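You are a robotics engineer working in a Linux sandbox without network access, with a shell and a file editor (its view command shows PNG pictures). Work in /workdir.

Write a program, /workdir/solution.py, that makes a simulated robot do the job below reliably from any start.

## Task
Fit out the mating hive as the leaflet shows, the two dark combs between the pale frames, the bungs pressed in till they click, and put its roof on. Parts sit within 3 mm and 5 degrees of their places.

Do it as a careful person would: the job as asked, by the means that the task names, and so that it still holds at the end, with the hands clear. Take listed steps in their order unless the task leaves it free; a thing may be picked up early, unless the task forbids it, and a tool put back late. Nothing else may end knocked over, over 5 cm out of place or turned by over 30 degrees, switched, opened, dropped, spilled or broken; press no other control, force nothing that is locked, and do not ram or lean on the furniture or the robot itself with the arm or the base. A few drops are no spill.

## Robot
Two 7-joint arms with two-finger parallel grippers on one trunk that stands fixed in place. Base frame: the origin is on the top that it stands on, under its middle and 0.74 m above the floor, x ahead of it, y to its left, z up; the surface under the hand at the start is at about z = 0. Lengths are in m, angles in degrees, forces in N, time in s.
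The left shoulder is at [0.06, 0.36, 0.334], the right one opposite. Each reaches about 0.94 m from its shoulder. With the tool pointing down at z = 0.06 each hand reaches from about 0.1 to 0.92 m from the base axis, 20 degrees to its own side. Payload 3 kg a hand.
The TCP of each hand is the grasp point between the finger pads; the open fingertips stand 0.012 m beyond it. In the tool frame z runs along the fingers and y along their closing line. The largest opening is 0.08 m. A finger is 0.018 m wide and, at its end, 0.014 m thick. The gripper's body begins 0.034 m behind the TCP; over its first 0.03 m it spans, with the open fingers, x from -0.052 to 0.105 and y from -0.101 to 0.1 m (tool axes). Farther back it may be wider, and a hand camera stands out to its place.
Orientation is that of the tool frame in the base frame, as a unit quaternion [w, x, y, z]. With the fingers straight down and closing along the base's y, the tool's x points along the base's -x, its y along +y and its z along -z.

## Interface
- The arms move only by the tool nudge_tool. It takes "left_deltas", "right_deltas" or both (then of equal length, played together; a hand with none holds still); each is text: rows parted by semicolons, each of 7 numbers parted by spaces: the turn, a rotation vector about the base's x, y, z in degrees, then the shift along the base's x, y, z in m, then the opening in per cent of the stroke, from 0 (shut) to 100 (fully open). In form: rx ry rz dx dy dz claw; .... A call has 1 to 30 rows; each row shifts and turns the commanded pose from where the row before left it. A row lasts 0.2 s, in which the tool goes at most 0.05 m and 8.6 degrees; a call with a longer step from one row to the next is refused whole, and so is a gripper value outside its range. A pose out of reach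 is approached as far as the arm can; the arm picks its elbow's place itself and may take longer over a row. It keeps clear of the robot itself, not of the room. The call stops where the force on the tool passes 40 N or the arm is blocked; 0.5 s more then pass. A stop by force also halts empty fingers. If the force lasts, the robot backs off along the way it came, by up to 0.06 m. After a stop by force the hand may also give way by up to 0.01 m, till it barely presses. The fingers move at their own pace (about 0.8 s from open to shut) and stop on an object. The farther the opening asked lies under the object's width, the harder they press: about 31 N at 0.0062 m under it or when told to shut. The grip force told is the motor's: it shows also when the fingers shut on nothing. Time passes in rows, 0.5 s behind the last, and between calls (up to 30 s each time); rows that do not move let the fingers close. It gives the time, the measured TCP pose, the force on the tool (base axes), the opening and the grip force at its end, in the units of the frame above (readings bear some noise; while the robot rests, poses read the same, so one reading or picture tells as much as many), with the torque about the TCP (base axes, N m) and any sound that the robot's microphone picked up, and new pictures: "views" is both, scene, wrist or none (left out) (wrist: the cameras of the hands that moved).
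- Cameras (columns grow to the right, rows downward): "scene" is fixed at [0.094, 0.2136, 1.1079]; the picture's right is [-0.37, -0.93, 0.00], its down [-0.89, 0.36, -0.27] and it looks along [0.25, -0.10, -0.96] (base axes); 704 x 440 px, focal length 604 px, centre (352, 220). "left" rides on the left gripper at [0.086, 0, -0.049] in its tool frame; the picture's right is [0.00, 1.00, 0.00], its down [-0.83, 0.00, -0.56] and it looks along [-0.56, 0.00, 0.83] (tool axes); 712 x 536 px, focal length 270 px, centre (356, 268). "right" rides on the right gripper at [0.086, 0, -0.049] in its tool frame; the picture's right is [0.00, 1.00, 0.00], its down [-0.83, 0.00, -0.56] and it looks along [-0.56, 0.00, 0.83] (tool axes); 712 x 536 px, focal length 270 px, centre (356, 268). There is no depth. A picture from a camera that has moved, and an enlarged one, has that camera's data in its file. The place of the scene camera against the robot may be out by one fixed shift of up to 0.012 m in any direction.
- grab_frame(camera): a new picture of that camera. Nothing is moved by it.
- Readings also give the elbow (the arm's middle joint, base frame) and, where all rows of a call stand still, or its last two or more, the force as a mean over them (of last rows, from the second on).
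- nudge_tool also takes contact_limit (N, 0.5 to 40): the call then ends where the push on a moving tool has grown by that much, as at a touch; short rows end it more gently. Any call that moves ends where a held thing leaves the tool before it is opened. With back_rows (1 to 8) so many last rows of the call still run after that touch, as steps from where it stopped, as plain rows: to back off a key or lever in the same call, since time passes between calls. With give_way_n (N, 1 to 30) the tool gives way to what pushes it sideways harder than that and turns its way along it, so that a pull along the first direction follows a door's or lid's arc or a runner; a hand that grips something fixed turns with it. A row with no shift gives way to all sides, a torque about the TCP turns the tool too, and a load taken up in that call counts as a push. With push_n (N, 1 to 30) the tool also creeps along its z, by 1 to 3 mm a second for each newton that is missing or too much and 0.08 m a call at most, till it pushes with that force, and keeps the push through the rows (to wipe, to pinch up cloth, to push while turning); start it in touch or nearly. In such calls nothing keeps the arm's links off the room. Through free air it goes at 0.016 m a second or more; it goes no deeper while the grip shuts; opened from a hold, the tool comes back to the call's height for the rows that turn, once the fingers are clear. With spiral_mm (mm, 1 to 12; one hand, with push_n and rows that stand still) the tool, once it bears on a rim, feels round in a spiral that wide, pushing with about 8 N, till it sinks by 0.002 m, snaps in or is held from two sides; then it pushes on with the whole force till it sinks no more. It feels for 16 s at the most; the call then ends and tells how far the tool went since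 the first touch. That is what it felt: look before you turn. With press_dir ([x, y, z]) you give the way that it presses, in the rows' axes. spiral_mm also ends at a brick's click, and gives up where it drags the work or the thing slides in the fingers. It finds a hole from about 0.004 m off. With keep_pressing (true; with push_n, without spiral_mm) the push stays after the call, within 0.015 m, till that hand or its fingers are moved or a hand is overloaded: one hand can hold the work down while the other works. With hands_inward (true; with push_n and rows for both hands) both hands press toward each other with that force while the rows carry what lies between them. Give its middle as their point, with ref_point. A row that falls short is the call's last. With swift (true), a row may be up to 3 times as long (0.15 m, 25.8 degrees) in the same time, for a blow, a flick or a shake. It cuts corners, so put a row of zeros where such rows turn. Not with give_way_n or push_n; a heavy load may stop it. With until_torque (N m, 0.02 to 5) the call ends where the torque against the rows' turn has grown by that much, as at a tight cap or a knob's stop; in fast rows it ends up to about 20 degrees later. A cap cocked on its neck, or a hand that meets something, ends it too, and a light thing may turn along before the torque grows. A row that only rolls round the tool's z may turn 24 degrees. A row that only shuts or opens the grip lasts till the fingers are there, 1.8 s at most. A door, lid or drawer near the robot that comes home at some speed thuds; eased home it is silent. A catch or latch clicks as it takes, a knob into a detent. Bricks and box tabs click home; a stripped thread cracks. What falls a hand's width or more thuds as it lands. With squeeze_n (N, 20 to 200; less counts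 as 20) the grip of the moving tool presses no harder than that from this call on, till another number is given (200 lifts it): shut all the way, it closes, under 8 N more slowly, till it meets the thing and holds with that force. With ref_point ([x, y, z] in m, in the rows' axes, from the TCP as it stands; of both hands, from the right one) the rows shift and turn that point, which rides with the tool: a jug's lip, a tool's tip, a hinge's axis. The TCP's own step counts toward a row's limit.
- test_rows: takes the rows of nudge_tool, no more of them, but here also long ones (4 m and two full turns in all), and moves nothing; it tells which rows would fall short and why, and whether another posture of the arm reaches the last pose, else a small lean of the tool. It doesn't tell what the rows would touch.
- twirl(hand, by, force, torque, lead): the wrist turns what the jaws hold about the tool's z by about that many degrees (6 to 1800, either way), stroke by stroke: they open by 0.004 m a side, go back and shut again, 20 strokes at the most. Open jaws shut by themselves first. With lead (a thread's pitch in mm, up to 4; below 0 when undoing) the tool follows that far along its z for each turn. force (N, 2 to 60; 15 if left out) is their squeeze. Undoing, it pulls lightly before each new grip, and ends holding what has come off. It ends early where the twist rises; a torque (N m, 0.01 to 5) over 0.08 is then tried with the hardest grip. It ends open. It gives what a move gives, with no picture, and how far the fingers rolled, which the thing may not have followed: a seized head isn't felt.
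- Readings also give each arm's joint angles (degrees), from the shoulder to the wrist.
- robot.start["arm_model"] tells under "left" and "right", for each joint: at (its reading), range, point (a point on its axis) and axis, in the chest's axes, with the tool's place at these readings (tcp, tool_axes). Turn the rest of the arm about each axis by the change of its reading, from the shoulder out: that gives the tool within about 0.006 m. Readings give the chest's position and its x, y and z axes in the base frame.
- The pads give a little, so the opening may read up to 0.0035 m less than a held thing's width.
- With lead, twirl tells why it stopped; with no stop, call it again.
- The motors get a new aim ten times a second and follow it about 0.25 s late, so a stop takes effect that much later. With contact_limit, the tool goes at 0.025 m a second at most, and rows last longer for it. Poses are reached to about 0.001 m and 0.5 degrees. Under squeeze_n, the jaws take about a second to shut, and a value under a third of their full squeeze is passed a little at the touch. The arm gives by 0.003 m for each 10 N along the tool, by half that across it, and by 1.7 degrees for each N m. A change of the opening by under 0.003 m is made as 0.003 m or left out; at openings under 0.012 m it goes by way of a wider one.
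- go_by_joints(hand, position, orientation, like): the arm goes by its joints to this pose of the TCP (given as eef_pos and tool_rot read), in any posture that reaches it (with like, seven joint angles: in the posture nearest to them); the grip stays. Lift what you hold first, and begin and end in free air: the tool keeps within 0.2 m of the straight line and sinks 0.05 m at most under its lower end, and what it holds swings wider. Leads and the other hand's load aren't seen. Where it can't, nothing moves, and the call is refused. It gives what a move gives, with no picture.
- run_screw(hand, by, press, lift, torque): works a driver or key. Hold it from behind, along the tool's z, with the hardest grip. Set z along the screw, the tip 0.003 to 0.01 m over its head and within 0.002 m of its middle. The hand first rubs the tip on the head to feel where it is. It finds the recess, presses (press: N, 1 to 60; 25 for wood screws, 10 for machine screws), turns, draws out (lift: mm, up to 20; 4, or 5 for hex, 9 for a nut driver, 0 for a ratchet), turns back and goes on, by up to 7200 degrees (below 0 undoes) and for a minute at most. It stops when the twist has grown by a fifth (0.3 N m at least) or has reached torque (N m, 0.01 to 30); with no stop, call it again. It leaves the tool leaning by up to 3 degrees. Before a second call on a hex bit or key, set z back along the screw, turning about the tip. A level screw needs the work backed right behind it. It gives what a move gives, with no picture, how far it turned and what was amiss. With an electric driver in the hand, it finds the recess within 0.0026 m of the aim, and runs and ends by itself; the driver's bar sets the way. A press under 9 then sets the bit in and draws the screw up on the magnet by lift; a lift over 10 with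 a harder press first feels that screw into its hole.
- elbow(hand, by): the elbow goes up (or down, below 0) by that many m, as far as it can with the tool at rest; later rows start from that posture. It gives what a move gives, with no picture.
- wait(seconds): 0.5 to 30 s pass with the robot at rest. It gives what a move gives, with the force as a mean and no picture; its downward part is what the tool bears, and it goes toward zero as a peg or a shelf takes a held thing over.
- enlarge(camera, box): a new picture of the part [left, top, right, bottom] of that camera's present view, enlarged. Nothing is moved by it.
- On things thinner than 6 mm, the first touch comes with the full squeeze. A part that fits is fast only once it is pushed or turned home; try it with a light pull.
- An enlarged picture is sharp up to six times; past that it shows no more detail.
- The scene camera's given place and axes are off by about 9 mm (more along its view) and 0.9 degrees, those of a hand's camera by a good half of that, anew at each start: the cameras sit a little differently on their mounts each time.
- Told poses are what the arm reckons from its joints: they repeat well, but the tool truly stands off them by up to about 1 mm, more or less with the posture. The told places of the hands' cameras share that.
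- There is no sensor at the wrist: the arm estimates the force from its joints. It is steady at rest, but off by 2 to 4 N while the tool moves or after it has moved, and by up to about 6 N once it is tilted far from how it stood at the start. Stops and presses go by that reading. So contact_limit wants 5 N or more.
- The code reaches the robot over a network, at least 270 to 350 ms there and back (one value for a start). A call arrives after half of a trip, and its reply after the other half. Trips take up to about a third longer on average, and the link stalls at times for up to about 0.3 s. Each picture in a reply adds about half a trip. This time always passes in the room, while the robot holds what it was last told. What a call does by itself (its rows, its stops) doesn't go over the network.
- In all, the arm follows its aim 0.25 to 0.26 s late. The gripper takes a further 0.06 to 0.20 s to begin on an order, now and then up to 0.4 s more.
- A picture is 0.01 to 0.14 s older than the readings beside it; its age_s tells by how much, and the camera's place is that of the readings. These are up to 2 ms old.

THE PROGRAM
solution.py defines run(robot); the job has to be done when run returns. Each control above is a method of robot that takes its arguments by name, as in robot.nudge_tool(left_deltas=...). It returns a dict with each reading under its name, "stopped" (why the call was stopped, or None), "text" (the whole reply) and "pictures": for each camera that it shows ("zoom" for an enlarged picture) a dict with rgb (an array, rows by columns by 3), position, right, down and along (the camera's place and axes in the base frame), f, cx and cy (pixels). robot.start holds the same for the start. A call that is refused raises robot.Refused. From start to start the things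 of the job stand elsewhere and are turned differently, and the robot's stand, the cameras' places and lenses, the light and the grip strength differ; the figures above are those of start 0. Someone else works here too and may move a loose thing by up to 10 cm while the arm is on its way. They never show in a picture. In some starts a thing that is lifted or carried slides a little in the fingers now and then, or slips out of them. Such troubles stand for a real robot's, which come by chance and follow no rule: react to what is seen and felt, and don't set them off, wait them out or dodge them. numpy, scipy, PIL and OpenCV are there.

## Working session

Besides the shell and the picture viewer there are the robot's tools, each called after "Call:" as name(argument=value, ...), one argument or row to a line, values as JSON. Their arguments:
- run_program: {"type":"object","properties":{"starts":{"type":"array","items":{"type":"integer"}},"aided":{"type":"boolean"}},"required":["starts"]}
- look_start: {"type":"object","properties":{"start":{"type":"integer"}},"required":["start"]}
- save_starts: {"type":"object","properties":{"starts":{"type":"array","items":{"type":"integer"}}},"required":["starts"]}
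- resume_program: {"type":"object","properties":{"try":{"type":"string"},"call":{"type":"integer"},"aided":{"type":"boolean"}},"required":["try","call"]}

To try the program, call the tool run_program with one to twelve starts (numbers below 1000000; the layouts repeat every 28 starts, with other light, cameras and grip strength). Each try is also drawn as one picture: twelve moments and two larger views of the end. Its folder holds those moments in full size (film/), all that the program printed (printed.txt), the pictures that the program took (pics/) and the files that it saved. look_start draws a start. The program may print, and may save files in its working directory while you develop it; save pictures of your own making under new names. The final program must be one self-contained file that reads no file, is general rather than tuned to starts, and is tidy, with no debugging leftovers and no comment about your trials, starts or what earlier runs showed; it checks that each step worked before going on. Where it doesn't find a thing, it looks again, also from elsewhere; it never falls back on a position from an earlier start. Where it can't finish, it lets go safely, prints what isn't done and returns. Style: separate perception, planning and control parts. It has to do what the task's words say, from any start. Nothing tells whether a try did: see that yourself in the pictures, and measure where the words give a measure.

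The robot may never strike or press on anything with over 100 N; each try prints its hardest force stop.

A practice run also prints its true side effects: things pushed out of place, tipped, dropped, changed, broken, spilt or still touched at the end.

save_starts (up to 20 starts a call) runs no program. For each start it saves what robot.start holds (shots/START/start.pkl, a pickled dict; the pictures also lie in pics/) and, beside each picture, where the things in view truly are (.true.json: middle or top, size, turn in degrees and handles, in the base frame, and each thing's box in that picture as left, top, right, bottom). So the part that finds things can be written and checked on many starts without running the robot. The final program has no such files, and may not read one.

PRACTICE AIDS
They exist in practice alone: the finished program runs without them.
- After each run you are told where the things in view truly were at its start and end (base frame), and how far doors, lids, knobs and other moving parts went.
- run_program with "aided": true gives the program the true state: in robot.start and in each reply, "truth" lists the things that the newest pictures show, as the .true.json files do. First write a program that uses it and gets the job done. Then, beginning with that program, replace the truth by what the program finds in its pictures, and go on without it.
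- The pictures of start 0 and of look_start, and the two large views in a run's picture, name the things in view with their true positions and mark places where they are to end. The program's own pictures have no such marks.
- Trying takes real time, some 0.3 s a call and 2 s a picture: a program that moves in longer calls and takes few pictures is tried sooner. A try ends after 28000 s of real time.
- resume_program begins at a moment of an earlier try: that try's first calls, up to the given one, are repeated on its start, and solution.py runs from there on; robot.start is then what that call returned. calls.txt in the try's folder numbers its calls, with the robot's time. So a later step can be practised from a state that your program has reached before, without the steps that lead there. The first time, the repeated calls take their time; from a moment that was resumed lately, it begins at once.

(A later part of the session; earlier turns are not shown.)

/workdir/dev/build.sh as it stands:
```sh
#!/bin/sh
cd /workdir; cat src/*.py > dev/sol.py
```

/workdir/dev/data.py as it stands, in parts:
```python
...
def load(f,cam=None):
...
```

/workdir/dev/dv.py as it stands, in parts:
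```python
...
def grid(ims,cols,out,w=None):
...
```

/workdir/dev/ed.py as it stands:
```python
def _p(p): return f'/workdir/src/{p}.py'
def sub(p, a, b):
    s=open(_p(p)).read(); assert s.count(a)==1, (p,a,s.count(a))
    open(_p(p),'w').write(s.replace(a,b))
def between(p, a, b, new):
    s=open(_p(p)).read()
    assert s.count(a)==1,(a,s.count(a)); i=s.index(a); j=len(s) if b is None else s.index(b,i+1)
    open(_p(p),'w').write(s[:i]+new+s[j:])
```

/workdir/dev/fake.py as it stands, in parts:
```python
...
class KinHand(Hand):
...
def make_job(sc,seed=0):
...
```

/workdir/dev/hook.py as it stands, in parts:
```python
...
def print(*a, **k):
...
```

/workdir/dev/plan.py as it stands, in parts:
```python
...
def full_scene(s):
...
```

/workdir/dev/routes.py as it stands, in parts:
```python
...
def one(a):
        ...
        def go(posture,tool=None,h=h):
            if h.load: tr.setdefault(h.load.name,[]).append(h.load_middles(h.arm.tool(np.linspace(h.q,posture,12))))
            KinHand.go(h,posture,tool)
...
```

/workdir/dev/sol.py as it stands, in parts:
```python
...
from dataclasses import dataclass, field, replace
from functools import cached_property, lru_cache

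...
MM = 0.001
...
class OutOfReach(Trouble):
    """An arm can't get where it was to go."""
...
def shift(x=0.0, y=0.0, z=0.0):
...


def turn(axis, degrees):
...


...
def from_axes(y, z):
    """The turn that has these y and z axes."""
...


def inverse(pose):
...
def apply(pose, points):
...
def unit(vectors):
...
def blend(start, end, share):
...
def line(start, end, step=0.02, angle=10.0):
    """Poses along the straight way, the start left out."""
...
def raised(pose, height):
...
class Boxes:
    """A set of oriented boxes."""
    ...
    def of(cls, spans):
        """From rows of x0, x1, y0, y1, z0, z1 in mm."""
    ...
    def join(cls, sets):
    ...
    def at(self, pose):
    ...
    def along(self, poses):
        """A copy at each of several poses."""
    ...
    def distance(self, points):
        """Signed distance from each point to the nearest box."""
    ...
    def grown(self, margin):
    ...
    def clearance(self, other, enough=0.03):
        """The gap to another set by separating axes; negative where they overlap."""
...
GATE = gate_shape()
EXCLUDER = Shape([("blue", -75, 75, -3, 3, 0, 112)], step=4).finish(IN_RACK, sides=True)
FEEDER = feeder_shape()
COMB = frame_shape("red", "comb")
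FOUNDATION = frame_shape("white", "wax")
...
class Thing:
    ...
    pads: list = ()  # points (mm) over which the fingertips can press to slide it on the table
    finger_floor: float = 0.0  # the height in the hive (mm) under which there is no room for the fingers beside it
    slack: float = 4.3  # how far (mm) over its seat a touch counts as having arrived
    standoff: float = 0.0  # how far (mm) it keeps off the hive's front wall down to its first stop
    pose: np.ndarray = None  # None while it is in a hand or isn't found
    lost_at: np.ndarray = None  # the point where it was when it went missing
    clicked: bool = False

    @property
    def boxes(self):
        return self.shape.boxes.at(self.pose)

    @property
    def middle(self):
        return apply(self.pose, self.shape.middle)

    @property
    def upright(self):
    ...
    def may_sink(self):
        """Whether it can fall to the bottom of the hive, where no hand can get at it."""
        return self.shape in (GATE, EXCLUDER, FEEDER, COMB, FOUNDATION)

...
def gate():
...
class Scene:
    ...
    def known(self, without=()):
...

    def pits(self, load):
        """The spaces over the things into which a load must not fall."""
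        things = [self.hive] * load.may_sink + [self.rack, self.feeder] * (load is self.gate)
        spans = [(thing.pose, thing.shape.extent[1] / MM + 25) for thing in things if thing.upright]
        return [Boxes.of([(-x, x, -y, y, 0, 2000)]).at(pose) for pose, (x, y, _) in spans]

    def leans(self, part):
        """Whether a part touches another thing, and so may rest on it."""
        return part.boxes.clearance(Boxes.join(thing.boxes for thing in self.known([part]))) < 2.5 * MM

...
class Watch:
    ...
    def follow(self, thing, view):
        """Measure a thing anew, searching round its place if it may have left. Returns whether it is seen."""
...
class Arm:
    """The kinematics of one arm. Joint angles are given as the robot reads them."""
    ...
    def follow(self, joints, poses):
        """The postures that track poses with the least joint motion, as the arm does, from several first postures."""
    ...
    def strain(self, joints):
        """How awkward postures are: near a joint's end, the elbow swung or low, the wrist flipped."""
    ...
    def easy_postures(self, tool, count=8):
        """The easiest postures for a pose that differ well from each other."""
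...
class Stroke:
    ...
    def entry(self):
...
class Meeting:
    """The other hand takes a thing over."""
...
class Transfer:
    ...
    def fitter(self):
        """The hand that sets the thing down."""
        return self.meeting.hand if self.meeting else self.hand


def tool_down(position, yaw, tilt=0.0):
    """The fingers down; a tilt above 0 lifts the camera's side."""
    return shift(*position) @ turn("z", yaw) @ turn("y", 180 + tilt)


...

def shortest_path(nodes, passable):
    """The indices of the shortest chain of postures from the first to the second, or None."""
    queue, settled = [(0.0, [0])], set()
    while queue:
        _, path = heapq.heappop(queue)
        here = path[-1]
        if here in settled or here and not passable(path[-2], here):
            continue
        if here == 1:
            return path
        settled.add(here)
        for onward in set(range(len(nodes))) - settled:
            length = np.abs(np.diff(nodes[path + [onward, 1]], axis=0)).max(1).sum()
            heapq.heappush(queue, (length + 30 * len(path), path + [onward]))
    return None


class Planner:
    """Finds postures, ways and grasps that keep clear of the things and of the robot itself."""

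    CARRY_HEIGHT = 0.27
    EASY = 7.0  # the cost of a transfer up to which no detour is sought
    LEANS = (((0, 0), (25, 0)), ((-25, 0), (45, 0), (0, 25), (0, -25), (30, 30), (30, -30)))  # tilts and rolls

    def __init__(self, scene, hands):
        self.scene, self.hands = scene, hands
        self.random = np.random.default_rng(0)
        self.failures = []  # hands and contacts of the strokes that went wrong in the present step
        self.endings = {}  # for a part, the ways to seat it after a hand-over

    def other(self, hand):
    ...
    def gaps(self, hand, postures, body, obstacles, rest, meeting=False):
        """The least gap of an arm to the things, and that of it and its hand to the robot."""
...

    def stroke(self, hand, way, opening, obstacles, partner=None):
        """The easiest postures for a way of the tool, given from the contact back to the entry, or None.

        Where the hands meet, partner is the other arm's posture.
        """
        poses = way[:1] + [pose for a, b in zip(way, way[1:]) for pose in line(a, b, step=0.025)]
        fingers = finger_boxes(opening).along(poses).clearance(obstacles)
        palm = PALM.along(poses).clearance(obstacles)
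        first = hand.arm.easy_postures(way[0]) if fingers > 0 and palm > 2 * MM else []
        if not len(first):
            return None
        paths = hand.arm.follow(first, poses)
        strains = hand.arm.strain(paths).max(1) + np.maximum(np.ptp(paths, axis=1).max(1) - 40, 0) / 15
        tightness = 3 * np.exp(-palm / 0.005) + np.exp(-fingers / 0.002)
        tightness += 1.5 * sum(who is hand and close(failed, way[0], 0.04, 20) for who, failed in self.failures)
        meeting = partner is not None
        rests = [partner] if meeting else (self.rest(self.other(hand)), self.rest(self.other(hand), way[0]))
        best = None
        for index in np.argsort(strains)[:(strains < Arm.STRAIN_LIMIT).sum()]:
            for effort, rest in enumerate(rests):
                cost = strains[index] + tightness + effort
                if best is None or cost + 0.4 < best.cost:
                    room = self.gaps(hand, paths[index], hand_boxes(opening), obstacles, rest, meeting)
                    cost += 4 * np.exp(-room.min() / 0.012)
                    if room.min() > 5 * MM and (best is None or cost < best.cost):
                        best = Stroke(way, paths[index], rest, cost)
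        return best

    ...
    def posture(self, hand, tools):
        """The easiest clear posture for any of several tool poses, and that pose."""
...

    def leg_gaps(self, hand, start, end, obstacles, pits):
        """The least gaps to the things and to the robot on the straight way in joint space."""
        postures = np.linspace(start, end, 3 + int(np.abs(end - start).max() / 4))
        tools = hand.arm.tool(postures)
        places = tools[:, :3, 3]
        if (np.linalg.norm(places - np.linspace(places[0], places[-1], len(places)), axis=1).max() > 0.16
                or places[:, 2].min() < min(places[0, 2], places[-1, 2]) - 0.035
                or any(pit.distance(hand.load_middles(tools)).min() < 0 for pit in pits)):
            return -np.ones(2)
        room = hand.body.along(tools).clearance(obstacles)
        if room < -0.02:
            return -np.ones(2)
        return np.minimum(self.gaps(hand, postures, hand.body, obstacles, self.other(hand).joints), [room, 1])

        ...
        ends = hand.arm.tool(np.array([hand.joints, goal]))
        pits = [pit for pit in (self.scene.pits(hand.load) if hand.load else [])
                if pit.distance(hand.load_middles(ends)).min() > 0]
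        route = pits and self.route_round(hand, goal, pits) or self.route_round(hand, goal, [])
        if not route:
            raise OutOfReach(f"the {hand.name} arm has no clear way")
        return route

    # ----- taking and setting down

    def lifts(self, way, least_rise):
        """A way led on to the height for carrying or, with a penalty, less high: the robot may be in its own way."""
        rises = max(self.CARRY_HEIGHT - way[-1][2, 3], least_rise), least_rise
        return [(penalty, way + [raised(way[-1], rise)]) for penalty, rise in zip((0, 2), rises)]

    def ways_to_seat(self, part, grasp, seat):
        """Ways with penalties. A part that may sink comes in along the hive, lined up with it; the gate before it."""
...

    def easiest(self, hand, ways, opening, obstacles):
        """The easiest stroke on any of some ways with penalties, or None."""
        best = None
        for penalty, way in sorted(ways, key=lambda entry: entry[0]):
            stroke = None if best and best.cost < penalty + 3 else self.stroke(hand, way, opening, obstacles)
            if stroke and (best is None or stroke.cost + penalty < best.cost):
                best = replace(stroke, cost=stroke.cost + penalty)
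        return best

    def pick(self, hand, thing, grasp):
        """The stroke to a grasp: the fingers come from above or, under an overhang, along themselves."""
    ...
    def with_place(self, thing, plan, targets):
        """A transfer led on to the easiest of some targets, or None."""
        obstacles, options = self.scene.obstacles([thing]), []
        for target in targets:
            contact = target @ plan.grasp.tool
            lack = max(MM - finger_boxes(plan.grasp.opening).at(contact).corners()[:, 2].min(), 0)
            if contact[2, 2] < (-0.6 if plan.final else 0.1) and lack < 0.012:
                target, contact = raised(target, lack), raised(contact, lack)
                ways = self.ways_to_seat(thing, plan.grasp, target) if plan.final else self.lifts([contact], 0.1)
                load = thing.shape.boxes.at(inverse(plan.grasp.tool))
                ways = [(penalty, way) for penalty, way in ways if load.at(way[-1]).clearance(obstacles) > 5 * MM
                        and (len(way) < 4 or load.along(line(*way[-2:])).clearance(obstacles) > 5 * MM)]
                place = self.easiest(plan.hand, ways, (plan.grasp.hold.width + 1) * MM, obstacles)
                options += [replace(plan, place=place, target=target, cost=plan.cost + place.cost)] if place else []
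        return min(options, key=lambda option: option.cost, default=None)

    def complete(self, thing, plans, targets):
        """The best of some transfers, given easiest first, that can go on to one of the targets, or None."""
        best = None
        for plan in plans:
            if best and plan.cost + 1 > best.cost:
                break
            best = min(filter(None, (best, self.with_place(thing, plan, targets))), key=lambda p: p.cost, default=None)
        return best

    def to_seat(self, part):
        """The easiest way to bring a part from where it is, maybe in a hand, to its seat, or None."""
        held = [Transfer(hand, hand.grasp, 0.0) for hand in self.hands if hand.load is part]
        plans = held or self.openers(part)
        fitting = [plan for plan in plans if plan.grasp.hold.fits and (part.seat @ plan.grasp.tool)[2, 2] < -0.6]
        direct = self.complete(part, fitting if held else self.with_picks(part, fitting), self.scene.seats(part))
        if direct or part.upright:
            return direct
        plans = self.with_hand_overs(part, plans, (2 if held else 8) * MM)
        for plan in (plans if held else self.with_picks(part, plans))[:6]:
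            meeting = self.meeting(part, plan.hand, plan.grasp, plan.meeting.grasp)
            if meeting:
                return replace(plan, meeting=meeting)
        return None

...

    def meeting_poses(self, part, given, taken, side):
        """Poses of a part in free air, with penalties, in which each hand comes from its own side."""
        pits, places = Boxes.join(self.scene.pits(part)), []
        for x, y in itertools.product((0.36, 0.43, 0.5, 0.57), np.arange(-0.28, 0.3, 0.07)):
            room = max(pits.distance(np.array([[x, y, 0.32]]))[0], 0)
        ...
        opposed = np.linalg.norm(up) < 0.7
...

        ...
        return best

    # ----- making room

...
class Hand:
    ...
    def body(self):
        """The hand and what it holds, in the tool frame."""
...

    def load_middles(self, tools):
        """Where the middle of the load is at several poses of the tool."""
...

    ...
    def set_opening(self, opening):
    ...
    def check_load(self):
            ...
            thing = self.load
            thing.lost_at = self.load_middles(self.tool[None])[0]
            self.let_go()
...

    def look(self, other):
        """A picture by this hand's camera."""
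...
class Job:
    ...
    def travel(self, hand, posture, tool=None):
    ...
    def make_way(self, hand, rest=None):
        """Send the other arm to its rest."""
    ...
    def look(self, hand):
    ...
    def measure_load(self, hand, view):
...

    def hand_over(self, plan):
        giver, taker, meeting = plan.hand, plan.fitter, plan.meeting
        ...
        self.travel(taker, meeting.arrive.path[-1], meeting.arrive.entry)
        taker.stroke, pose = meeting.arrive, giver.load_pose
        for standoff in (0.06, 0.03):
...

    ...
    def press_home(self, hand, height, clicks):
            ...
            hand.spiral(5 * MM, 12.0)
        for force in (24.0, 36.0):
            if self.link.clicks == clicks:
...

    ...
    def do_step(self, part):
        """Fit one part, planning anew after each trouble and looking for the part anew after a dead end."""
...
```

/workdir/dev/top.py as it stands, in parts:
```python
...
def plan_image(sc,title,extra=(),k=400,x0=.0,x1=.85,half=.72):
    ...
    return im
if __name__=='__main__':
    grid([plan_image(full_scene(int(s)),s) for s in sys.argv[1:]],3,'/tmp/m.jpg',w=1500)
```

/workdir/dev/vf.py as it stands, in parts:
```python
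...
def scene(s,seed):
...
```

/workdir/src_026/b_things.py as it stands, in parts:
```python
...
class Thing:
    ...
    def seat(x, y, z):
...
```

```bash
cd /workdir; cat > dev/e1.py <<'EOF'
from ed import *
# ---- things
sub('b_things', '''        """Whether it can fall to the bottom of the hive, where no hand can get at it."""
        return self.shape in (GATE, EXCLUDER, FEEDER, COMB, FOUNDATION)''',
'''        """Whether a fall into the hive, where no hand can get at it, is worse than one onto the table."""
        return self.shape in (GATE, FEEDER, COMB, FOUNDATION)''')
between('b_things', '    def pits(self, load):', '    def leans(self, part):', '''    def pits(self, load):
        """The spaces over the things into which a load, if there is one, must not fall."""
        things = [self.hive] * bool(load and load.may_sink) + [self.rack, self.feeder] * (load is self.gate)
        spans = [(thing.pose, thing.shape.extent[1] / MM + 25) for thing in things if thing.upright]
        return Boxes.join(Boxes.of([(-x, x, -y, y, 0, 2000)]).at(pose) for pose, (x, y, _) in spans)

''')
# ---- control
between('g_control', '    def load_middles(self, tools):', '    @property\n    def holds_on', '')
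sub('g_control', "thing.lost_at = self.load_middles(self.tool[None])[0]", "thing.lost_at = apply(self.load_pose, thing.shape.middle)")
# ---- planner
sub('f_planner', '''        return self.meeting.hand if self.meeting else self.hand
''', '''        return self.meeting.hand if self.meeting else self.hand

    @property
    def outset(self):
        """The posture in which the first hand sets out with the thing, if that is known."""
        return self.pick.path[-1] if self.pick else self.hand.joints if self.hand.load else None
''')
between('f_planner', 'def shortest_path(nodes, passable):', 'class Planner:', '''def carrying_cost(arm, pits, start, ends):
    """The lengths of the tool's ways from a posture straight to others, weighted where they are high or over a pit."""
    places = arm.tool(np.linspace(start, ends, 13))[..., :3, 3]
    middles, steps = (places[1:] + places[:-1]) / 2, np.linalg.norm(np.diff(places, axis=0), axis=2)
    over = pits.distance(middles.reshape(-1, 3)).reshape(steps.shape) < 0
    return (steps * (3 + 12 * over + 30 * np.maximum(middles[..., 2] - 0.3, 0))).sum(0)


def shortest_path(lengths_from, passable):
    """The shortest chain of nodes from node 0 to node 1, or None."""
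    queue, settled = [(0.0, [0])], set()
    while queue:
        length, path = heapq.heappop(queue)
        here = path[-1]
        if here in settled or here and not passable(path[-2], here):
            continue
        if here == 1:
            return path
        settled.add(here)
        for onward, more in enumerate(lengths_from(here)):
            heapq.heappush(queue, (length + more, path + [onward]))
    return None


''')
sub('f_planner', '''    def stroke(self, hand, way, opening, obstacles, partner=None):
        """The easiest postures for a way of the tool, given from the contact back to the entry, or None.

        Where the hands meet, partner is the other arm's posture.
        """''', '''    def stroke(self, hand, way, opening, obstacles, toll=None, partner=None):
        """The easiest postures for a way of the tool, given from the contact back to the entry, or None.

        A toll gives further costs for the postures at the entry. Where the hands meet, partner is the other's posture.
        """''')
sub('f_planner', '''        tightness = 3 * np.exp(-palm / 0.005)''', '''        efforts = strains + (toll(paths[:, -1]) if toll else 0)
        tightness = 3 * np.exp(-palm / 0.005)''')
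sub('f_planner', '''        for index in np.argsort(strains)[:(strains < Arm.STRAIN_LIMIT).sum()]:
            for effort, rest in enumerate(rests):
                cost = strains[index] + tightness + effort
''', '''        for index in sorted(np.nonzero(strains < Arm.STRAIN_LIMIT)[0], key=efforts.__getitem__):
            for penalty, rest in enumerate(rests):
                cost = efforts[index] + tightness + penalty
''')
between('f_planner', '    def leg_gaps(self, hand, start, end, obstacles, pits):', '    # ----- taking and setting down', '''    def toll(self, hand, load, posture):
        """What it costs to carry a load between a posture, if that is known, and others."""
        return None if posture is None else partial(carrying_cost, hand.arm, self.scene.pits(load), posture)

    def leg_gaps(self, hand, start, end, obstacles):
        """The least gaps to the things and to the robot on the straight way in joint space."""
        postures = np.linspace(start, end, 3 + int(np.abs(end - start).max() / 4))
        tools = hand.arm.tool(postures)
        places = tools[:, :3, 3]
        if (np.linalg.norm(places - np.linspace(places[0], places[-1], len(places)), axis=1).max() > 0.16
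                or places[:, 2].min() < min(places[0, 2], places[-1, 2]) - 0.035):
            return -np.ones(2)
        room = hand.body.along(tools).clearance(obstacles)
        if room < -0.02:
            return -np.ones(2)
        return np.minimum(self.gaps(hand, postures, hand.body, obstacles, self.other(hand).joints), [room, 1])

    def vias(self, hand, ends):
        """Postures to pass through: first some near the ends and round the pits, then batches of random ones."""
        tools, corners, near = hand.arm.tool(ends), self.scene.pits(hand.load).grown(0.025).corners()[::2], []
        corners[:, 2] = tools[:, 2, 3].max()
        for end, tool in zip(ends, tools):
            offsets = [(0, 0, 0.04), (0, 0, 0.09), (0, 0, 0.18), (0.1, 0, 0.1), (-0.1, 0, 0.1), (0, 0.15, 0.02),
                       (0, -0.15, 0.02), (0, 0.15, 0.12), (0, -0.15, 0.12), (0.05, 0.1, 0.05), (0.05, -0.1, 0.05),
                       *corners - tool[:3, 3]]
            poses = [shift(*by) @ tool for by in offsets] + [raised(blend(*tools, 0.5), rise) for rise in (0, 0.04)]
            near += [hand.arm.follow(end[None], line(tool, pose, step=0.05))[0, -1] for pose in poses]
        yield near + [ends.mean(0)] + ([] if self.scene.centre is None else [self.rest(hand)])
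        for _ in range(3):
            shares = np.clip(self.random.uniform(-0.5, 1.5, (40, 1)), 0, 1)
            scatter = self.random.uniform(5, 25, (40, 1)) * self.random.standard_normal((40, 7))
            yield ends[0] + shares * (ends[1] - ends[0]) + scatter

    def route(self, hand, goal):
        """Postures by which an arm gets to a goal; a load stays low and goes round the pits where that pays."""
        obstacles, nodes = self.scene.obstacles([hand.load]), [np.array(hand.joints), goal]

        @lru_cache(None)
        def room(one, two):
            return self.leg_gaps(hand, nodes[one], nodes[two], obstacles)

        def passable(one, two):
            tightest = np.minimum(room(one, one), room(two, two))
            return (room(one, two) >= np.minimum(0.023, tightest - 0.2 * np.abs(tightest) - 0.5 * MM)).all()

        def lengths_from(one):
            carrying = self.toll(hand, hand.load, nodes[one])(np.array(nodes)) if hand.load else 0
            return 30 + np.abs(nodes - nodes[one]).max(1) + 200 * carrying

        if room(1, 1).min() > MM:
            if not hand.load and passable(0, 1):
                return [goal]
            for vias in self.vias(hand, np.array(nodes)):
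                nodes += [via for via in vias if hand.arm.strain(via) < 1.5 * Arm.STRAIN_LIMIT
                          and self.leg_gaps(hand, via, via, obstacles).min() > 0.015]
                path = shortest_path(lengths_from, passable)
                if path:
                    return [nodes[index] for index in path[1:]]
        raise OutOfReach(f"the {hand.name} arm has no clear way")

''')
sub('f_planner', '''    def easiest(self, hand, ways, opening, obstacles):''', '''    def easiest(self, hand, ways, opening, obstacles, toll=None):''')
sub('f_planner', '''else self.stroke(hand, way, opening, obstacles)
''', '''else self.stroke(hand, way, opening, obstacles, toll)
''')
sub('f_planner', '''        obstacles, options = self.scene.obstacles([thing]), []
        for target in targets:''', '''        obstacles, toll, options = self.scene.obstacles([thing]), self.toll(plan.hand, thing, plan.outset), []
        for target in targets:''')
sub('f_planner', "(plan.grasp.hold.width + 1) * MM, obstacles)", "(plan.grasp.hold.width + 1) * MM, obstacles, toll)")
sub('f_planner', "if best and plan.cost + 1 > best.cost:", "if best and plan.cost + 1.5 > best.cost:")
sub('f_planner', "meeting = self.meeting(part, plan.hand, plan.grasp, plan.meeting.grasp)", "meeting = self.meeting(part, plan)")
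between('f_planner', '    def meeting_poses(self, part, given, taken, side):', '    # ----- making room', '''    def meeting_poses(self, part, plan):
        """Poses of a part in free air, with penalties, in which each hand comes from its own side."""
        pits, places, given, taken = self.scene.pits(part), [], plan.grasp.tool, plan.meeting.grasp.tool
        ends = np.array([plan.hand.arm.tool(plan.outset), plan.place.entry])[:, :3, 3]
        for x, y in itertools.product((0.29, 0.36, 0.43, 0.5, 0.57), np.arange(-0.35, 0.36, 0.07)):
            place = np.array([x, y, self.CARRY_HEIGHT])
            penalty = 3 * np.exp(-max(pits.distance(place[None])[0], 0) / 0.03) + 3 * np.hypot(x - 0.45, y)
            places.append((penalty + 3 * np.linalg.norm(ends - place, axis=1).sum(), penalty, shift(*place)))
        across, up = unit(given[:3, 2] - taken[:3, 2]), -given[:3, 2] - taken[:3, 2]
        opposed = np.linalg.norm(up) < 0.7
        up = unit(np.cross(across, taken[:3, 1]) if opposed else up)
        local = inverse(shift(*part.shape.middle) @ from_axes(across, up))
        turns = itertools.product(range(0, 360, 45) if opposed else (0, 30, -30), (0, 15, -15), (0, -30, 30))
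        turns = [turn("z", swing + 90 - 90 * plan.fitter.side) @ turn("x", lean) @ turn("y", roll)
                 for roll, lean, swing in turns]
        places = [entry[1:] for entry in sorted(places, key=lambda entry: entry[0])[:7]] + [(3, shift(0.45, 0, 0.32))]
        return [(penalty, place @ spin @ local) for penalty, place in places for spin in turns]

    def meeting(self, part, plan):
        """Where and how the two hands meet, between the pick and the seat."""
        giver, taker, given, taken = plan.hand, plan.fitter, plan.grasp, plan.meeting.grasp
        tolls, options = (self.toll(giver, part, plan.outset), self.toll(taker, part, plan.place.path[-1])), []
        for penalty, pose in self.meeting_poses(part, plan):
            postures = giver.arm.easy_postures(pose @ given.tool), taker.arm.easy_postures(pose @ taken.tool)
            if all(map(len, postures)):
                one, two = (hand.arm.strain(some) + toll(some)
                            for hand, some, toll in zip((giver, taker), postures, tolls))
                options.append((penalty + one.min() + two.min(), penalty, pose, postures[0][one.argmin()]))
        obstacles, best, least = self.scene.obstacles([part]), None, np.inf
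        for bound, penalty, pose, held in sorted(options, key=lambda option: option[0]):
            if least < bound + 1:
                break
            give, take = ([pose @ grasp.tool, pose @ grasp.tool @ shift(z=-0.08)] for grasp in (given, taken))
            arrive = self.stroke(taker, take, taken.opening, obstacles, tolls[1], held)
            leave = arrive and self.stroke(giver, give, given.opening, obstacles, tolls[0], arrive.path[0])
            if leave and penalty + arrive.cost + leave.cost < least:
                best, least = Meeting(taker, taken, arrive, leave), penalty + arrive.cost + leave.cost
        return best

''')
sub('f_planner', "EASY = 7.0", "EASY = 8.5")
sub('a_geometry', "cached_property, lru_cache", "cached_property, lru_cache, partial")
EOF
dev/py e1.py; sh dev/build.sh; sed -i 's/h.load_middles(h.arm.tool(np.linspace(h.q,posture,12)))/h.arm.tool(np.linspace(h.q,posture,12))[:,:3]@inverse(h.grasp.tool)@np.r_[h.load.shape.middle,1]/' dev/routes.py; time dev/py routes.py 1 0 1 2 3 5 7 11 13 14 23 24 26
```

```text
 0 feed L0.94 z0.24 y0.56 o0.00 n2 | gate L0.62 z0.27 y0.16 o0.00 n4 | excl L0.29 z0.22 y0.17 o0.13 n1  37s
 1 gate L0.58 z0.27 y0.20 o0.00 n3 | excl L0.39 z0.23 y0.26 o0.12 n1 | feed L1.25 z0.25 y0.48 o0.00 n4  47s
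 2 gate L0.37 z0.27 y0.50 o0.00 n2 | excl L0.31 z0.22 y0.22 o0.14 n1 | feed L0.37 z0.23 y0.19 o0.00 n2  19s
 3 gate L2.27 z0.45 y0.45 o0.00 n7 | excl L0.32 z0.23 y0.22 o0.15 n1 | feed L0.24 z0.22 y0.19 o0.00 n1  30s
 5 gate L0.68 z0.27 y0.18 o0.00 n5 | excl L0.35 z0.23 y0.26 o0.14 n1 | feed L0.17 z0.22 y0.22 o0.00 n1  139s
 7 gate L0.37 z0.27 y0.31 o0.00 n2 | excl L0.31 z0.23 y0.22 o0.14 n1 | feed L0.35 z0.30 y0.19 o0.00 n4  35s
11 gate L1.35 z0.28 y0.57 o0.00 n6 | excl L0.38 z0.22 y0.26 o0.13 n1 | feed L0.06 z0.22 y0.21 o0.00 n1  35s
13 gate L2.39 z0.43 y0.46 o0.00 n8 | excl L0.35 z0.22 y0.23 o0.13 n1 | feed L0.37 z0.22 y0.19 o0.00 n2  21s
14 gate L0.41 z0.27 y0.26 o0.00 n3 | excl L0.35 z0.22 y0.23 o0.13 n1 | feed L1.43 z0.24 y0.56 o0.00 n4  43s
23 gate L0.61 z0.28 y0.21 o0.00 n4 | excl L0.34 z0.22 y0.24 o0.13 n1 | feed L0.10 z0.23 y0.23 o0.00 n1  26s
24 gate L0.68 z0.28 y0.31 o0.00 n3 | excl L0.34 z0.22 y0.24 o0.13 n1 | feed L0.34 z0.23 y0.19 o0.00 n2  33s
26 gate L0.92 z0.29 y0.32 o0.00 n5 | excl L0.31 z0.22 y0.17 o0.11 n1 | feed L0.01 z0.22 y0.20 o0.00 n1  52s
feeder [0.47  0.235 0.287 0.    2.083]
gate [0.936 0.303 0.326 0.    4.333]
excluder [0.335 0.224 0.227 0.131 1.   ]
first comb [0.21  0.271 0.267 0.    1.083]
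second comb [0.233 0.27  0.307 0.    1.   ]
real	4m34.943s
user	8m33.508s
sys	0m0.836s
```

```bash
cd /workdir; cat > dev/rdraw.py <<'EOF'
# rdraw.py SEED PARTS layouts: plan view of the loaded travels
from fake import *
from top import plan_image
def one(a):
    s,seed,n=a; rng=np.random.default_rng(seed); sc=full_scene(s); sc.centre=sc.centre*[1,1,0]
    if s==16: sc.gate.pose=shift(.469,-.018,.012)@turn('z',-13+90)@turn('y',90)@shift(.01,0,-.05)
    if sc.leaflet.pose is None: sc.leaflet.pose=shift(*sc.centre)@shift(.313,0,0)@turn("y",33)
    for t in sc.things: t.pose=shift(*rng.normal(0,.0007,2))@t.pose@turn('z',rng.normal(0,.2))
    k,x1,half=400,.85,.72; hy=sc.hive.pose[1,3]; im=plan_image(sc,str(s))
    px=lambda p:np.stack([(hy+half-p[:,1])*k,(x1-p[:,0])*k],1).astype(np.int32)
    j=make_job(sc,seed); j.sits_right=lambda *a:True
    for h in j.hands:
        def go(posture,tool=None,h=h):
            if h.load:
                P=h.arm.tool(np.linspace(h.q,posture,12))[:,:3,3]; c=(255,0,0) if h.name=='left' else (0,160,0)
                cv2.polylines(im,[px(P)],False,c,2,cv2.LINE_AA); cv2.circle(im,tuple(px(P)[-1].tolist()),3,c,-1); cv2.putText(im,f"{P[-1,2]*100:.0f}",tuple(px(P)[-1].tolist()),0,.45,c,1)
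            KinHand.go(h,posture,tool)
        h.go=go
    for p in sc.parts[:n]:
        try: j.do_step(p)
        except Trouble as e: print(e)
    return im
if __name__=='__main__':
    from multiprocessing import Pool
    grid(Pool(2).map(one,[(int(s),int(sys.argv[1]),int(sys.argv[2])) for s in sys.argv[3:]],1),3,'/tmp/m.jpg',w=1600)
EOF
dev/py rdraw.py 1 1 3 13 11 26 18 12
```

```text
(no output)
```

View /tmp/m.jpg

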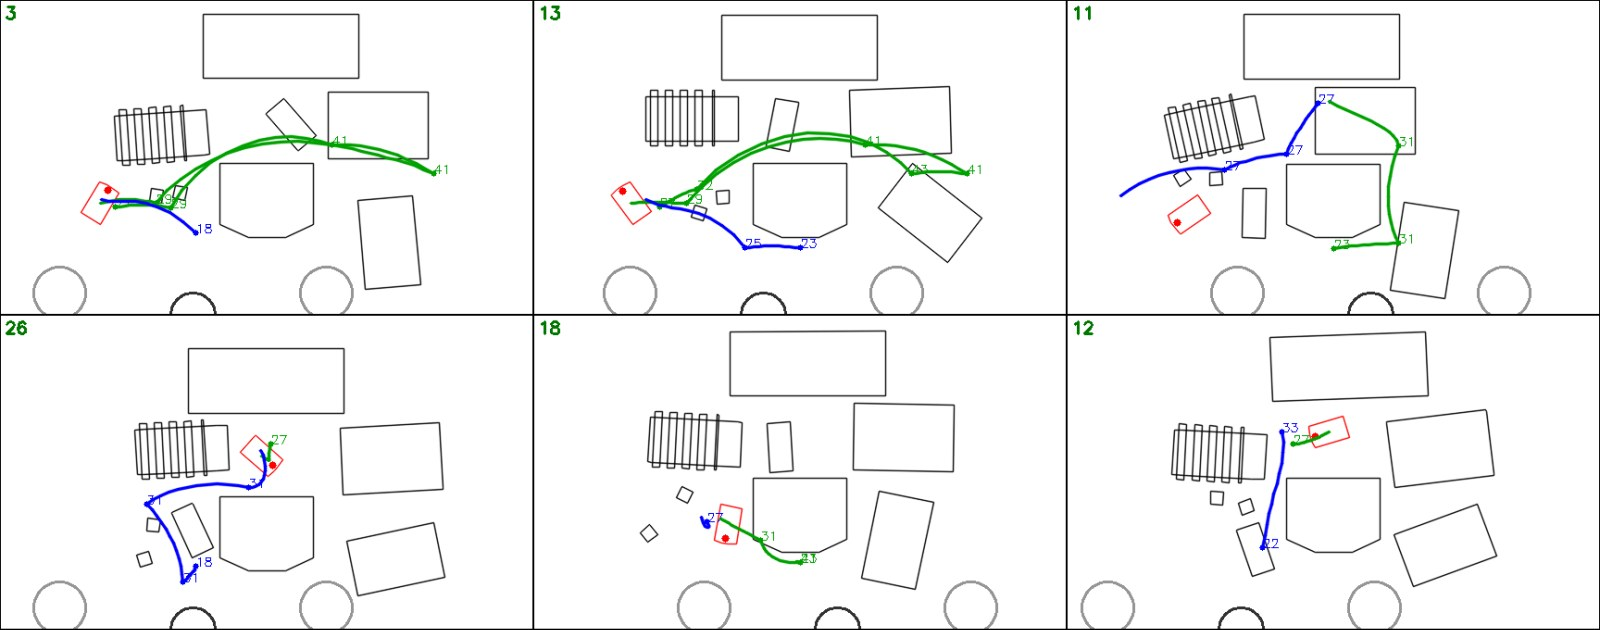

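```bash
cd /workdir; cat > dev/e1.py <<'EOF'
from ed import *
between('h_job', '    def hand_over(self, plan):', '        taker.stroke, pose =', '''    def meet(self, giver, meeting):
        self.travel(giver, meeting.arrive.rest, meeting.leave.contact)
        self.measure_load(giver, self.look(giver))
        self.travel(meeting.hand, meeting.arrive.path[-1], meeting.arrive.entry)

    def hand_over(self, plan):
        giver, taker, meeting = plan.hand, plan.fitter, plan.meeting
        thing = giver.load
        taker.set_opening(meeting.grasp.opening)
        try:
            self.meet(giver, meeting)
        except OutOfReach:
            self.make_way(giver)
            self.meet(giver, meeting)
''')
sub('h_job', "for force in (24.0, 36.0):", "for force in (24.0, 30.0, 37.0):")
EOF
dev/py e1.py; sh dev/build.sh; time dev/py routes.py 1 3 13 4 6 8 9 10 12 15 16 17 18 19 20 21 22 25 27; grep -h -B1 -A2 "'contact_limit': 36" runs/03[348]*/log.txt | cut -c1-200 | head -40
```

```text
 3 gate L0.37 z0.27 y0.45 o0.00 n2 | excl L0.32 z0.23 y0.22 o0.15 n1 | feed L0.24 z0.22 y0.19 o0.00 n1  20s
13 gate L0.54 z0.27 y0.46 o0.00 n3 | excl L0.35 z0.22 y0.23 o0.13 n1 | feed L0.37 z0.22 y0.19 o0.00 n2  20s
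 4 gate L0.42 z0.28 y0.05 o0.16 n4 | excl L0.29 z0.23 y0.21 o0.16 n1 | feed L0.47 z0.23 y0.56 o0.00 n2  57s
 6 gate L0.48 z0.27 y0.10 o0.18 n3 | excl L0.29 z0.22 y0.19 o0.14 n1 | feed L0.09 z0.22 y0.25 o0.00 n1  26s
 8 gate L0.69 z0.31 y0.18 o0.05 n4 | excl L0.37 z0.22 y0.27 o0.13 n1 | feed L0.70 z0.23 y0.21 o0.00 n4  46s
 9 feed L1.07 z0.24 y0.60 o0.00 n3 | gate L0.59 z0.27 y0.25 o0.00 n2 | excl L0.37 z0.22 y0.25 o0.14 n1  57s
10 gate L0.30 z0.27 y0.33 o0.00 n2 | excl L0.38 z0.22 y0.26 o0.14 n1 | feed L0.32 z0.23 y0.19 o0.00 n2  35s
12 gate L0.47 z0.31 y0.19 o0.00 n3 | excl L0.33 z0.23 y0.25 o0.15 n1 | feed L0.11 z0.22 y0.21 o0.00 n1  19s
15 gate L0.41 z0.27 y0.19 o0.00 n4 | excl L0.36 z0.23 y0.27 o0.13 n1 | feed L0.10 z0.22 y0.25 o0.00 n1  25s
16 feed L0.39 z0.23 y0.19 o0.00 n2 | gate L0.46 z0.27 y0.19 o0.00 n2 | excl L0.37 z0.22 y0.28 o0.14 n1  56s
17 gate L0.99 z0.27 y0.27 o0.00 n3 | excl L0.32 z0.22 y0.24 o0.14 n1 | feed L0.30 z0.23 y0.19 o0.00 n2  22s
18 gate L0.56 z0.37 y0.27 o0.00 n4 | excl L0.33 z0.22 y0.22 o0.11 n1 | feed L0.38 z0.23 y0.19 o0.00 n3  48s
19 gate L0.87 z0.28 y0.24 o0.00 n5 | excl L0.38 z0.22 y0.28 o0.14 n1 | feed L0.14 z0.22 y0.21 o0.00 n1  25s
20 gate L0.63 z0.27 y0.16 o0.00 n4 | excl L0.37 z0.22 y0.26 o0.14 n1 | feed L0.10 z0.22 y0.25 o0.00 n1  32s
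21 gate L0.49 z0.27 y0.20 o0.00 n2 | excl L0.33 z0.22 y0.22 o0.12 n1 | feed L0.10 z0.23 y0.21 o0.00 n1  25s
22 gate L0.73 z0.27 y0.33 o0.03 n3 | excl L0.32 z0.23 y0.25 o0.15 n1 | feed L0.11 z0.22 y0.24 o0.00 n1  45s
25 gate L0.76 z0.28 y0.27 o0.00 n2 | excl L0.40 z0.23 y0.29 o0.12 n1 | feed L0.36 z0.22 y0.19 o0.00 n2  29s
27 gate L0.53 z0.27 y0.19 o0.00 n3 | excl L0.35 z0.23 y0.25 o0.13 n1 | feed L0.88 z0.23 y0.36 o0.00 n3  113s
gate [0.572 0.282 0.241 0.023 3.056]
excluder [0.346 0.224 0.247 0.137 1.   ]
feeder [0.346 0.226 0.262 0.    1.833]
first comb [0.212 0.27  0.286 0.    1.   ]
second comb [0.237 0.269 0.325 0.    1.   ]
#292 t=593.6 nudge l n=9 {'contact_limit': 24.0} p=[328.5  22.  150.2] F=[1.7 2.3 2.9] M=[-0.06  0.02  0.01] w=31.8 stopped in row 7 (left hand): TOUCH 
#293 t=596.7 nudge l n=12 {'contact_limit': 36.0} p=[328.6  22.5 148.9] F=[1.  1.2 2.4] M=[-0.02 -0.07 -0.29] w=31.8 stopped in row 11 (left hand): TOUCH ['heard: snap']
#294 t=598.4 nudge l n=1  p=[328.5  22.5 148.8] F=[1.2 0.9 0.5] M=[-0.14 -0.01 -0.25] w=36.6  
#295 t=599.8 nudge l n=3  p=[328.6  22.4 173.3] F=[ 1.7 -0.3 -1.2] M=[ 0.12  0.08 -0.06] w=36.6  
--
#273 t=555.6 nudge l n=7 {'contact_limit': 24.0} p=[ 325.6 -326.1  150.1] F=[-1.3  9.4 21.4] M=[-0.12 -0.02  0.03] w=31.9  
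#274 t=557.3 nudge l n=4 {'contact_limit': 36.0} p=[ 325.3 -326.2  149. ] F=[-4.4 16.1 28.8] M=[-0.05  0.03  0.02] w=31.9  ['heard: snap']
#275 t=559.2 nudge l n=1  p=[ 325.4 -326.3  149. ] F=[ 0.3  0.1 -0.9] M=[-0.11 -0.03  0.08] w=36.7  
#276 t=560.8 nudge l n=4  p=[ 325.2 -326.5  161.5] F=[-0.6 -0.1 -1.7] M=[-0.04 -0.23  0.07] w=36.7  
--
#293 t=625.1 nudge l n=7 {'contact_limit': 24.0} p=[ 276.1 -327.9  150.7] F=[-2.8  9.5 22.8] M=[0.25 0.02 0.  ] w=31.8  
#294 t=626.7 nudge l n=4 {'contact_limit': 36.0} p=[ 275.9 -327.6  149.7] F=[-6.4 15.7 31.2] M=[0.69 0.15 0.04] w=31.8  ['heard: snap']
#295 t=629.2 nudge l n=1  p=[ 276.  -327.3  149.7] F=[-0.8  0.1 -0.3] M=[ 0.12 -0.08 -0.01] w=36.7  
#296 t=631.0 nudge l n=4  p=[ 276.2 -327.7  162.8] F=[ 0.2  0.  -1. ] M=[-0.06 -0.01  0.05] w=36.7  
--
#321 t=639.6 nudge r n=9 {'contact_limit': 24.0} p=[327.2 -75.8 150.1] F=[ 1.4 -0.2 -0.4] M=[0.02 0.24 0.18] w=31.8 stopped in row 7 (right hand): TOUCH 
#322 t=642.6 nudge r n=12 {'contact_limit': 36.0} p=[326.9 -76.1 148.6] F=[ 0.6 -0.8  1. ] M=[-0.14  0.11  0.17] w=31.8 stopped in row 11 (right hand): the force on the tool passed its limit at 44 N (
#323 t=644.3 nudge r n=1  p=[326.9 -76.1 148.6] F=[ 1.3  0.1 -1.3] M=[-0.05  0.18  0.18] w=36.8  
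#324 t=645.7 nudge r n=3  p=[327.1 -75.9 172.7] F=[ 2.1 -0.4 -1.1] M=[ 0.12  0.21 -0.03] w=36.8  
--
#331 t=662.4 nudge l n=10 {'contact_limit': 24.0} p=[328.3 174.6 151.9] F=[-1.7  0.3  3.5] M=[ 0.01 -0.11  0.06] w=31.6 stopped in row 7 (left hand): TOUCH 
#332 t=665.0 nudge l n=12 {'contact_limit': 36.0} p=[327.8 174.6 150.8] F=[-0.7 -0.2  2.7] M=[ 0.   -0.21  0.06] w=31.6 stopped in row 9 (left hand): TOUCH ['heard: snap']
#333 t=666.3 nudge l n=1  p=[327.7 174.6 150.8] F=[-0.4  0.3  1.4] M=[ 0.01 -0.17  0.05] w=36.7  
#334 t=667.8 nudge l n=3  p=[327.7 174.6 172.9] F=[-0.2  0.7  0. ] M=[-0.12 -0.11 -0.01] w=36.7  
--
#288 t=586.7 nudge l n=9 {'contact_limit': 24.0} p=[327.2 -76.6 150.4] F=[ 1.1 -0.6  0.3] M=[-0.05  0.01 -0.14] w=31.8 stopped in row 8 (left hand): TOUCH 
#289 t=590.0 nudge l n=12 {'contact_limit': 36.0} p=[327.4 -76.6 149.3] F=[0.6 0.2 0. ] M=[-0.15 -0.08 -0.17] w=31.8 stopped in row 12 (left hand): TOUCH ['heard: snap']
#290 t=591.3 nudge l n=1  p=[327.4 -76.6 149.2] F=[ 1.2 -0.1 -1.5] M=[-0.14  0.06 -0.17] w=36.7  
#291 t=592.8 nudge l n=3  p=[326.9 -76.1 171.5] F=[ 0.2 -0.9 -1.1] M=[ 0.03 -0.15 -0.16] w=36.7  
--
#315 t=641.2 nudge r n=9 {'contact_limit': 24.0} p=[326.7  75.1 150.5] F=[1.  1.5 0.1] M=[-0.06  0.2  -0.08] w=32.0 stopped in row 7 (right hand): TOUCH 
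#316 t=644.2 nudge r n=12 {'contact_limit': 36.0} p=[326.2  75.  149.4] F=[ 0.8 -0.5  0.3] M=[ 0.13  0.15 -0.24] w=32.0 stopped in row 11 (right hand): TOUCH ['heard: snap']
#317 t=645.5 nudge r n=1  p=[327.4  75.  149. ] F=[ 0.3  1.3 -1.1] M=[-0.2  -0.02 -0.22] w=36.9  
#318 t=647.0 nudge r n=3  p=[326.7  74.6 172.4] F=[ 1.4  0.3 -2.4] M=[-0.07  0.19 -0.22] w=36.9  
--
#309 t=632.9 nudge l n=9 {'contact_limit': 24.0} p=[325.7  23.4 150.9] F=[1.4 0.1 2.2] M=[-0.04  0.14 -0.01] w=32.0 stopped in row 7 (left hand): TOUCH 
#310 t=636.0 nudge l n=12 {'contact_limit': 36.0} p=[325.6  23.3 149.1] F=[2.1 0.2 3.3] M=[-0.06  0.15 -0.02] w=32.0 stopped in row 11 (left hand): the force on the tool passed its limit at 42 N (the 
#311 t=637.6 nudge l n=1  p=[325.6  23.3 149. ] F=[2.  0.  1.6] M=[ 0.02  0.19 -0.01] w=37.0  
#312 t=639.3 nudge l n=3  p=[325.7  23.4 172.4] F=[ 1.6  0.5 -1. ] M=[ 0.03  0.2  -0.01] w=37.0  
--
real	6m41.155s
user	11m30.464s
sys	0m0.758s
```

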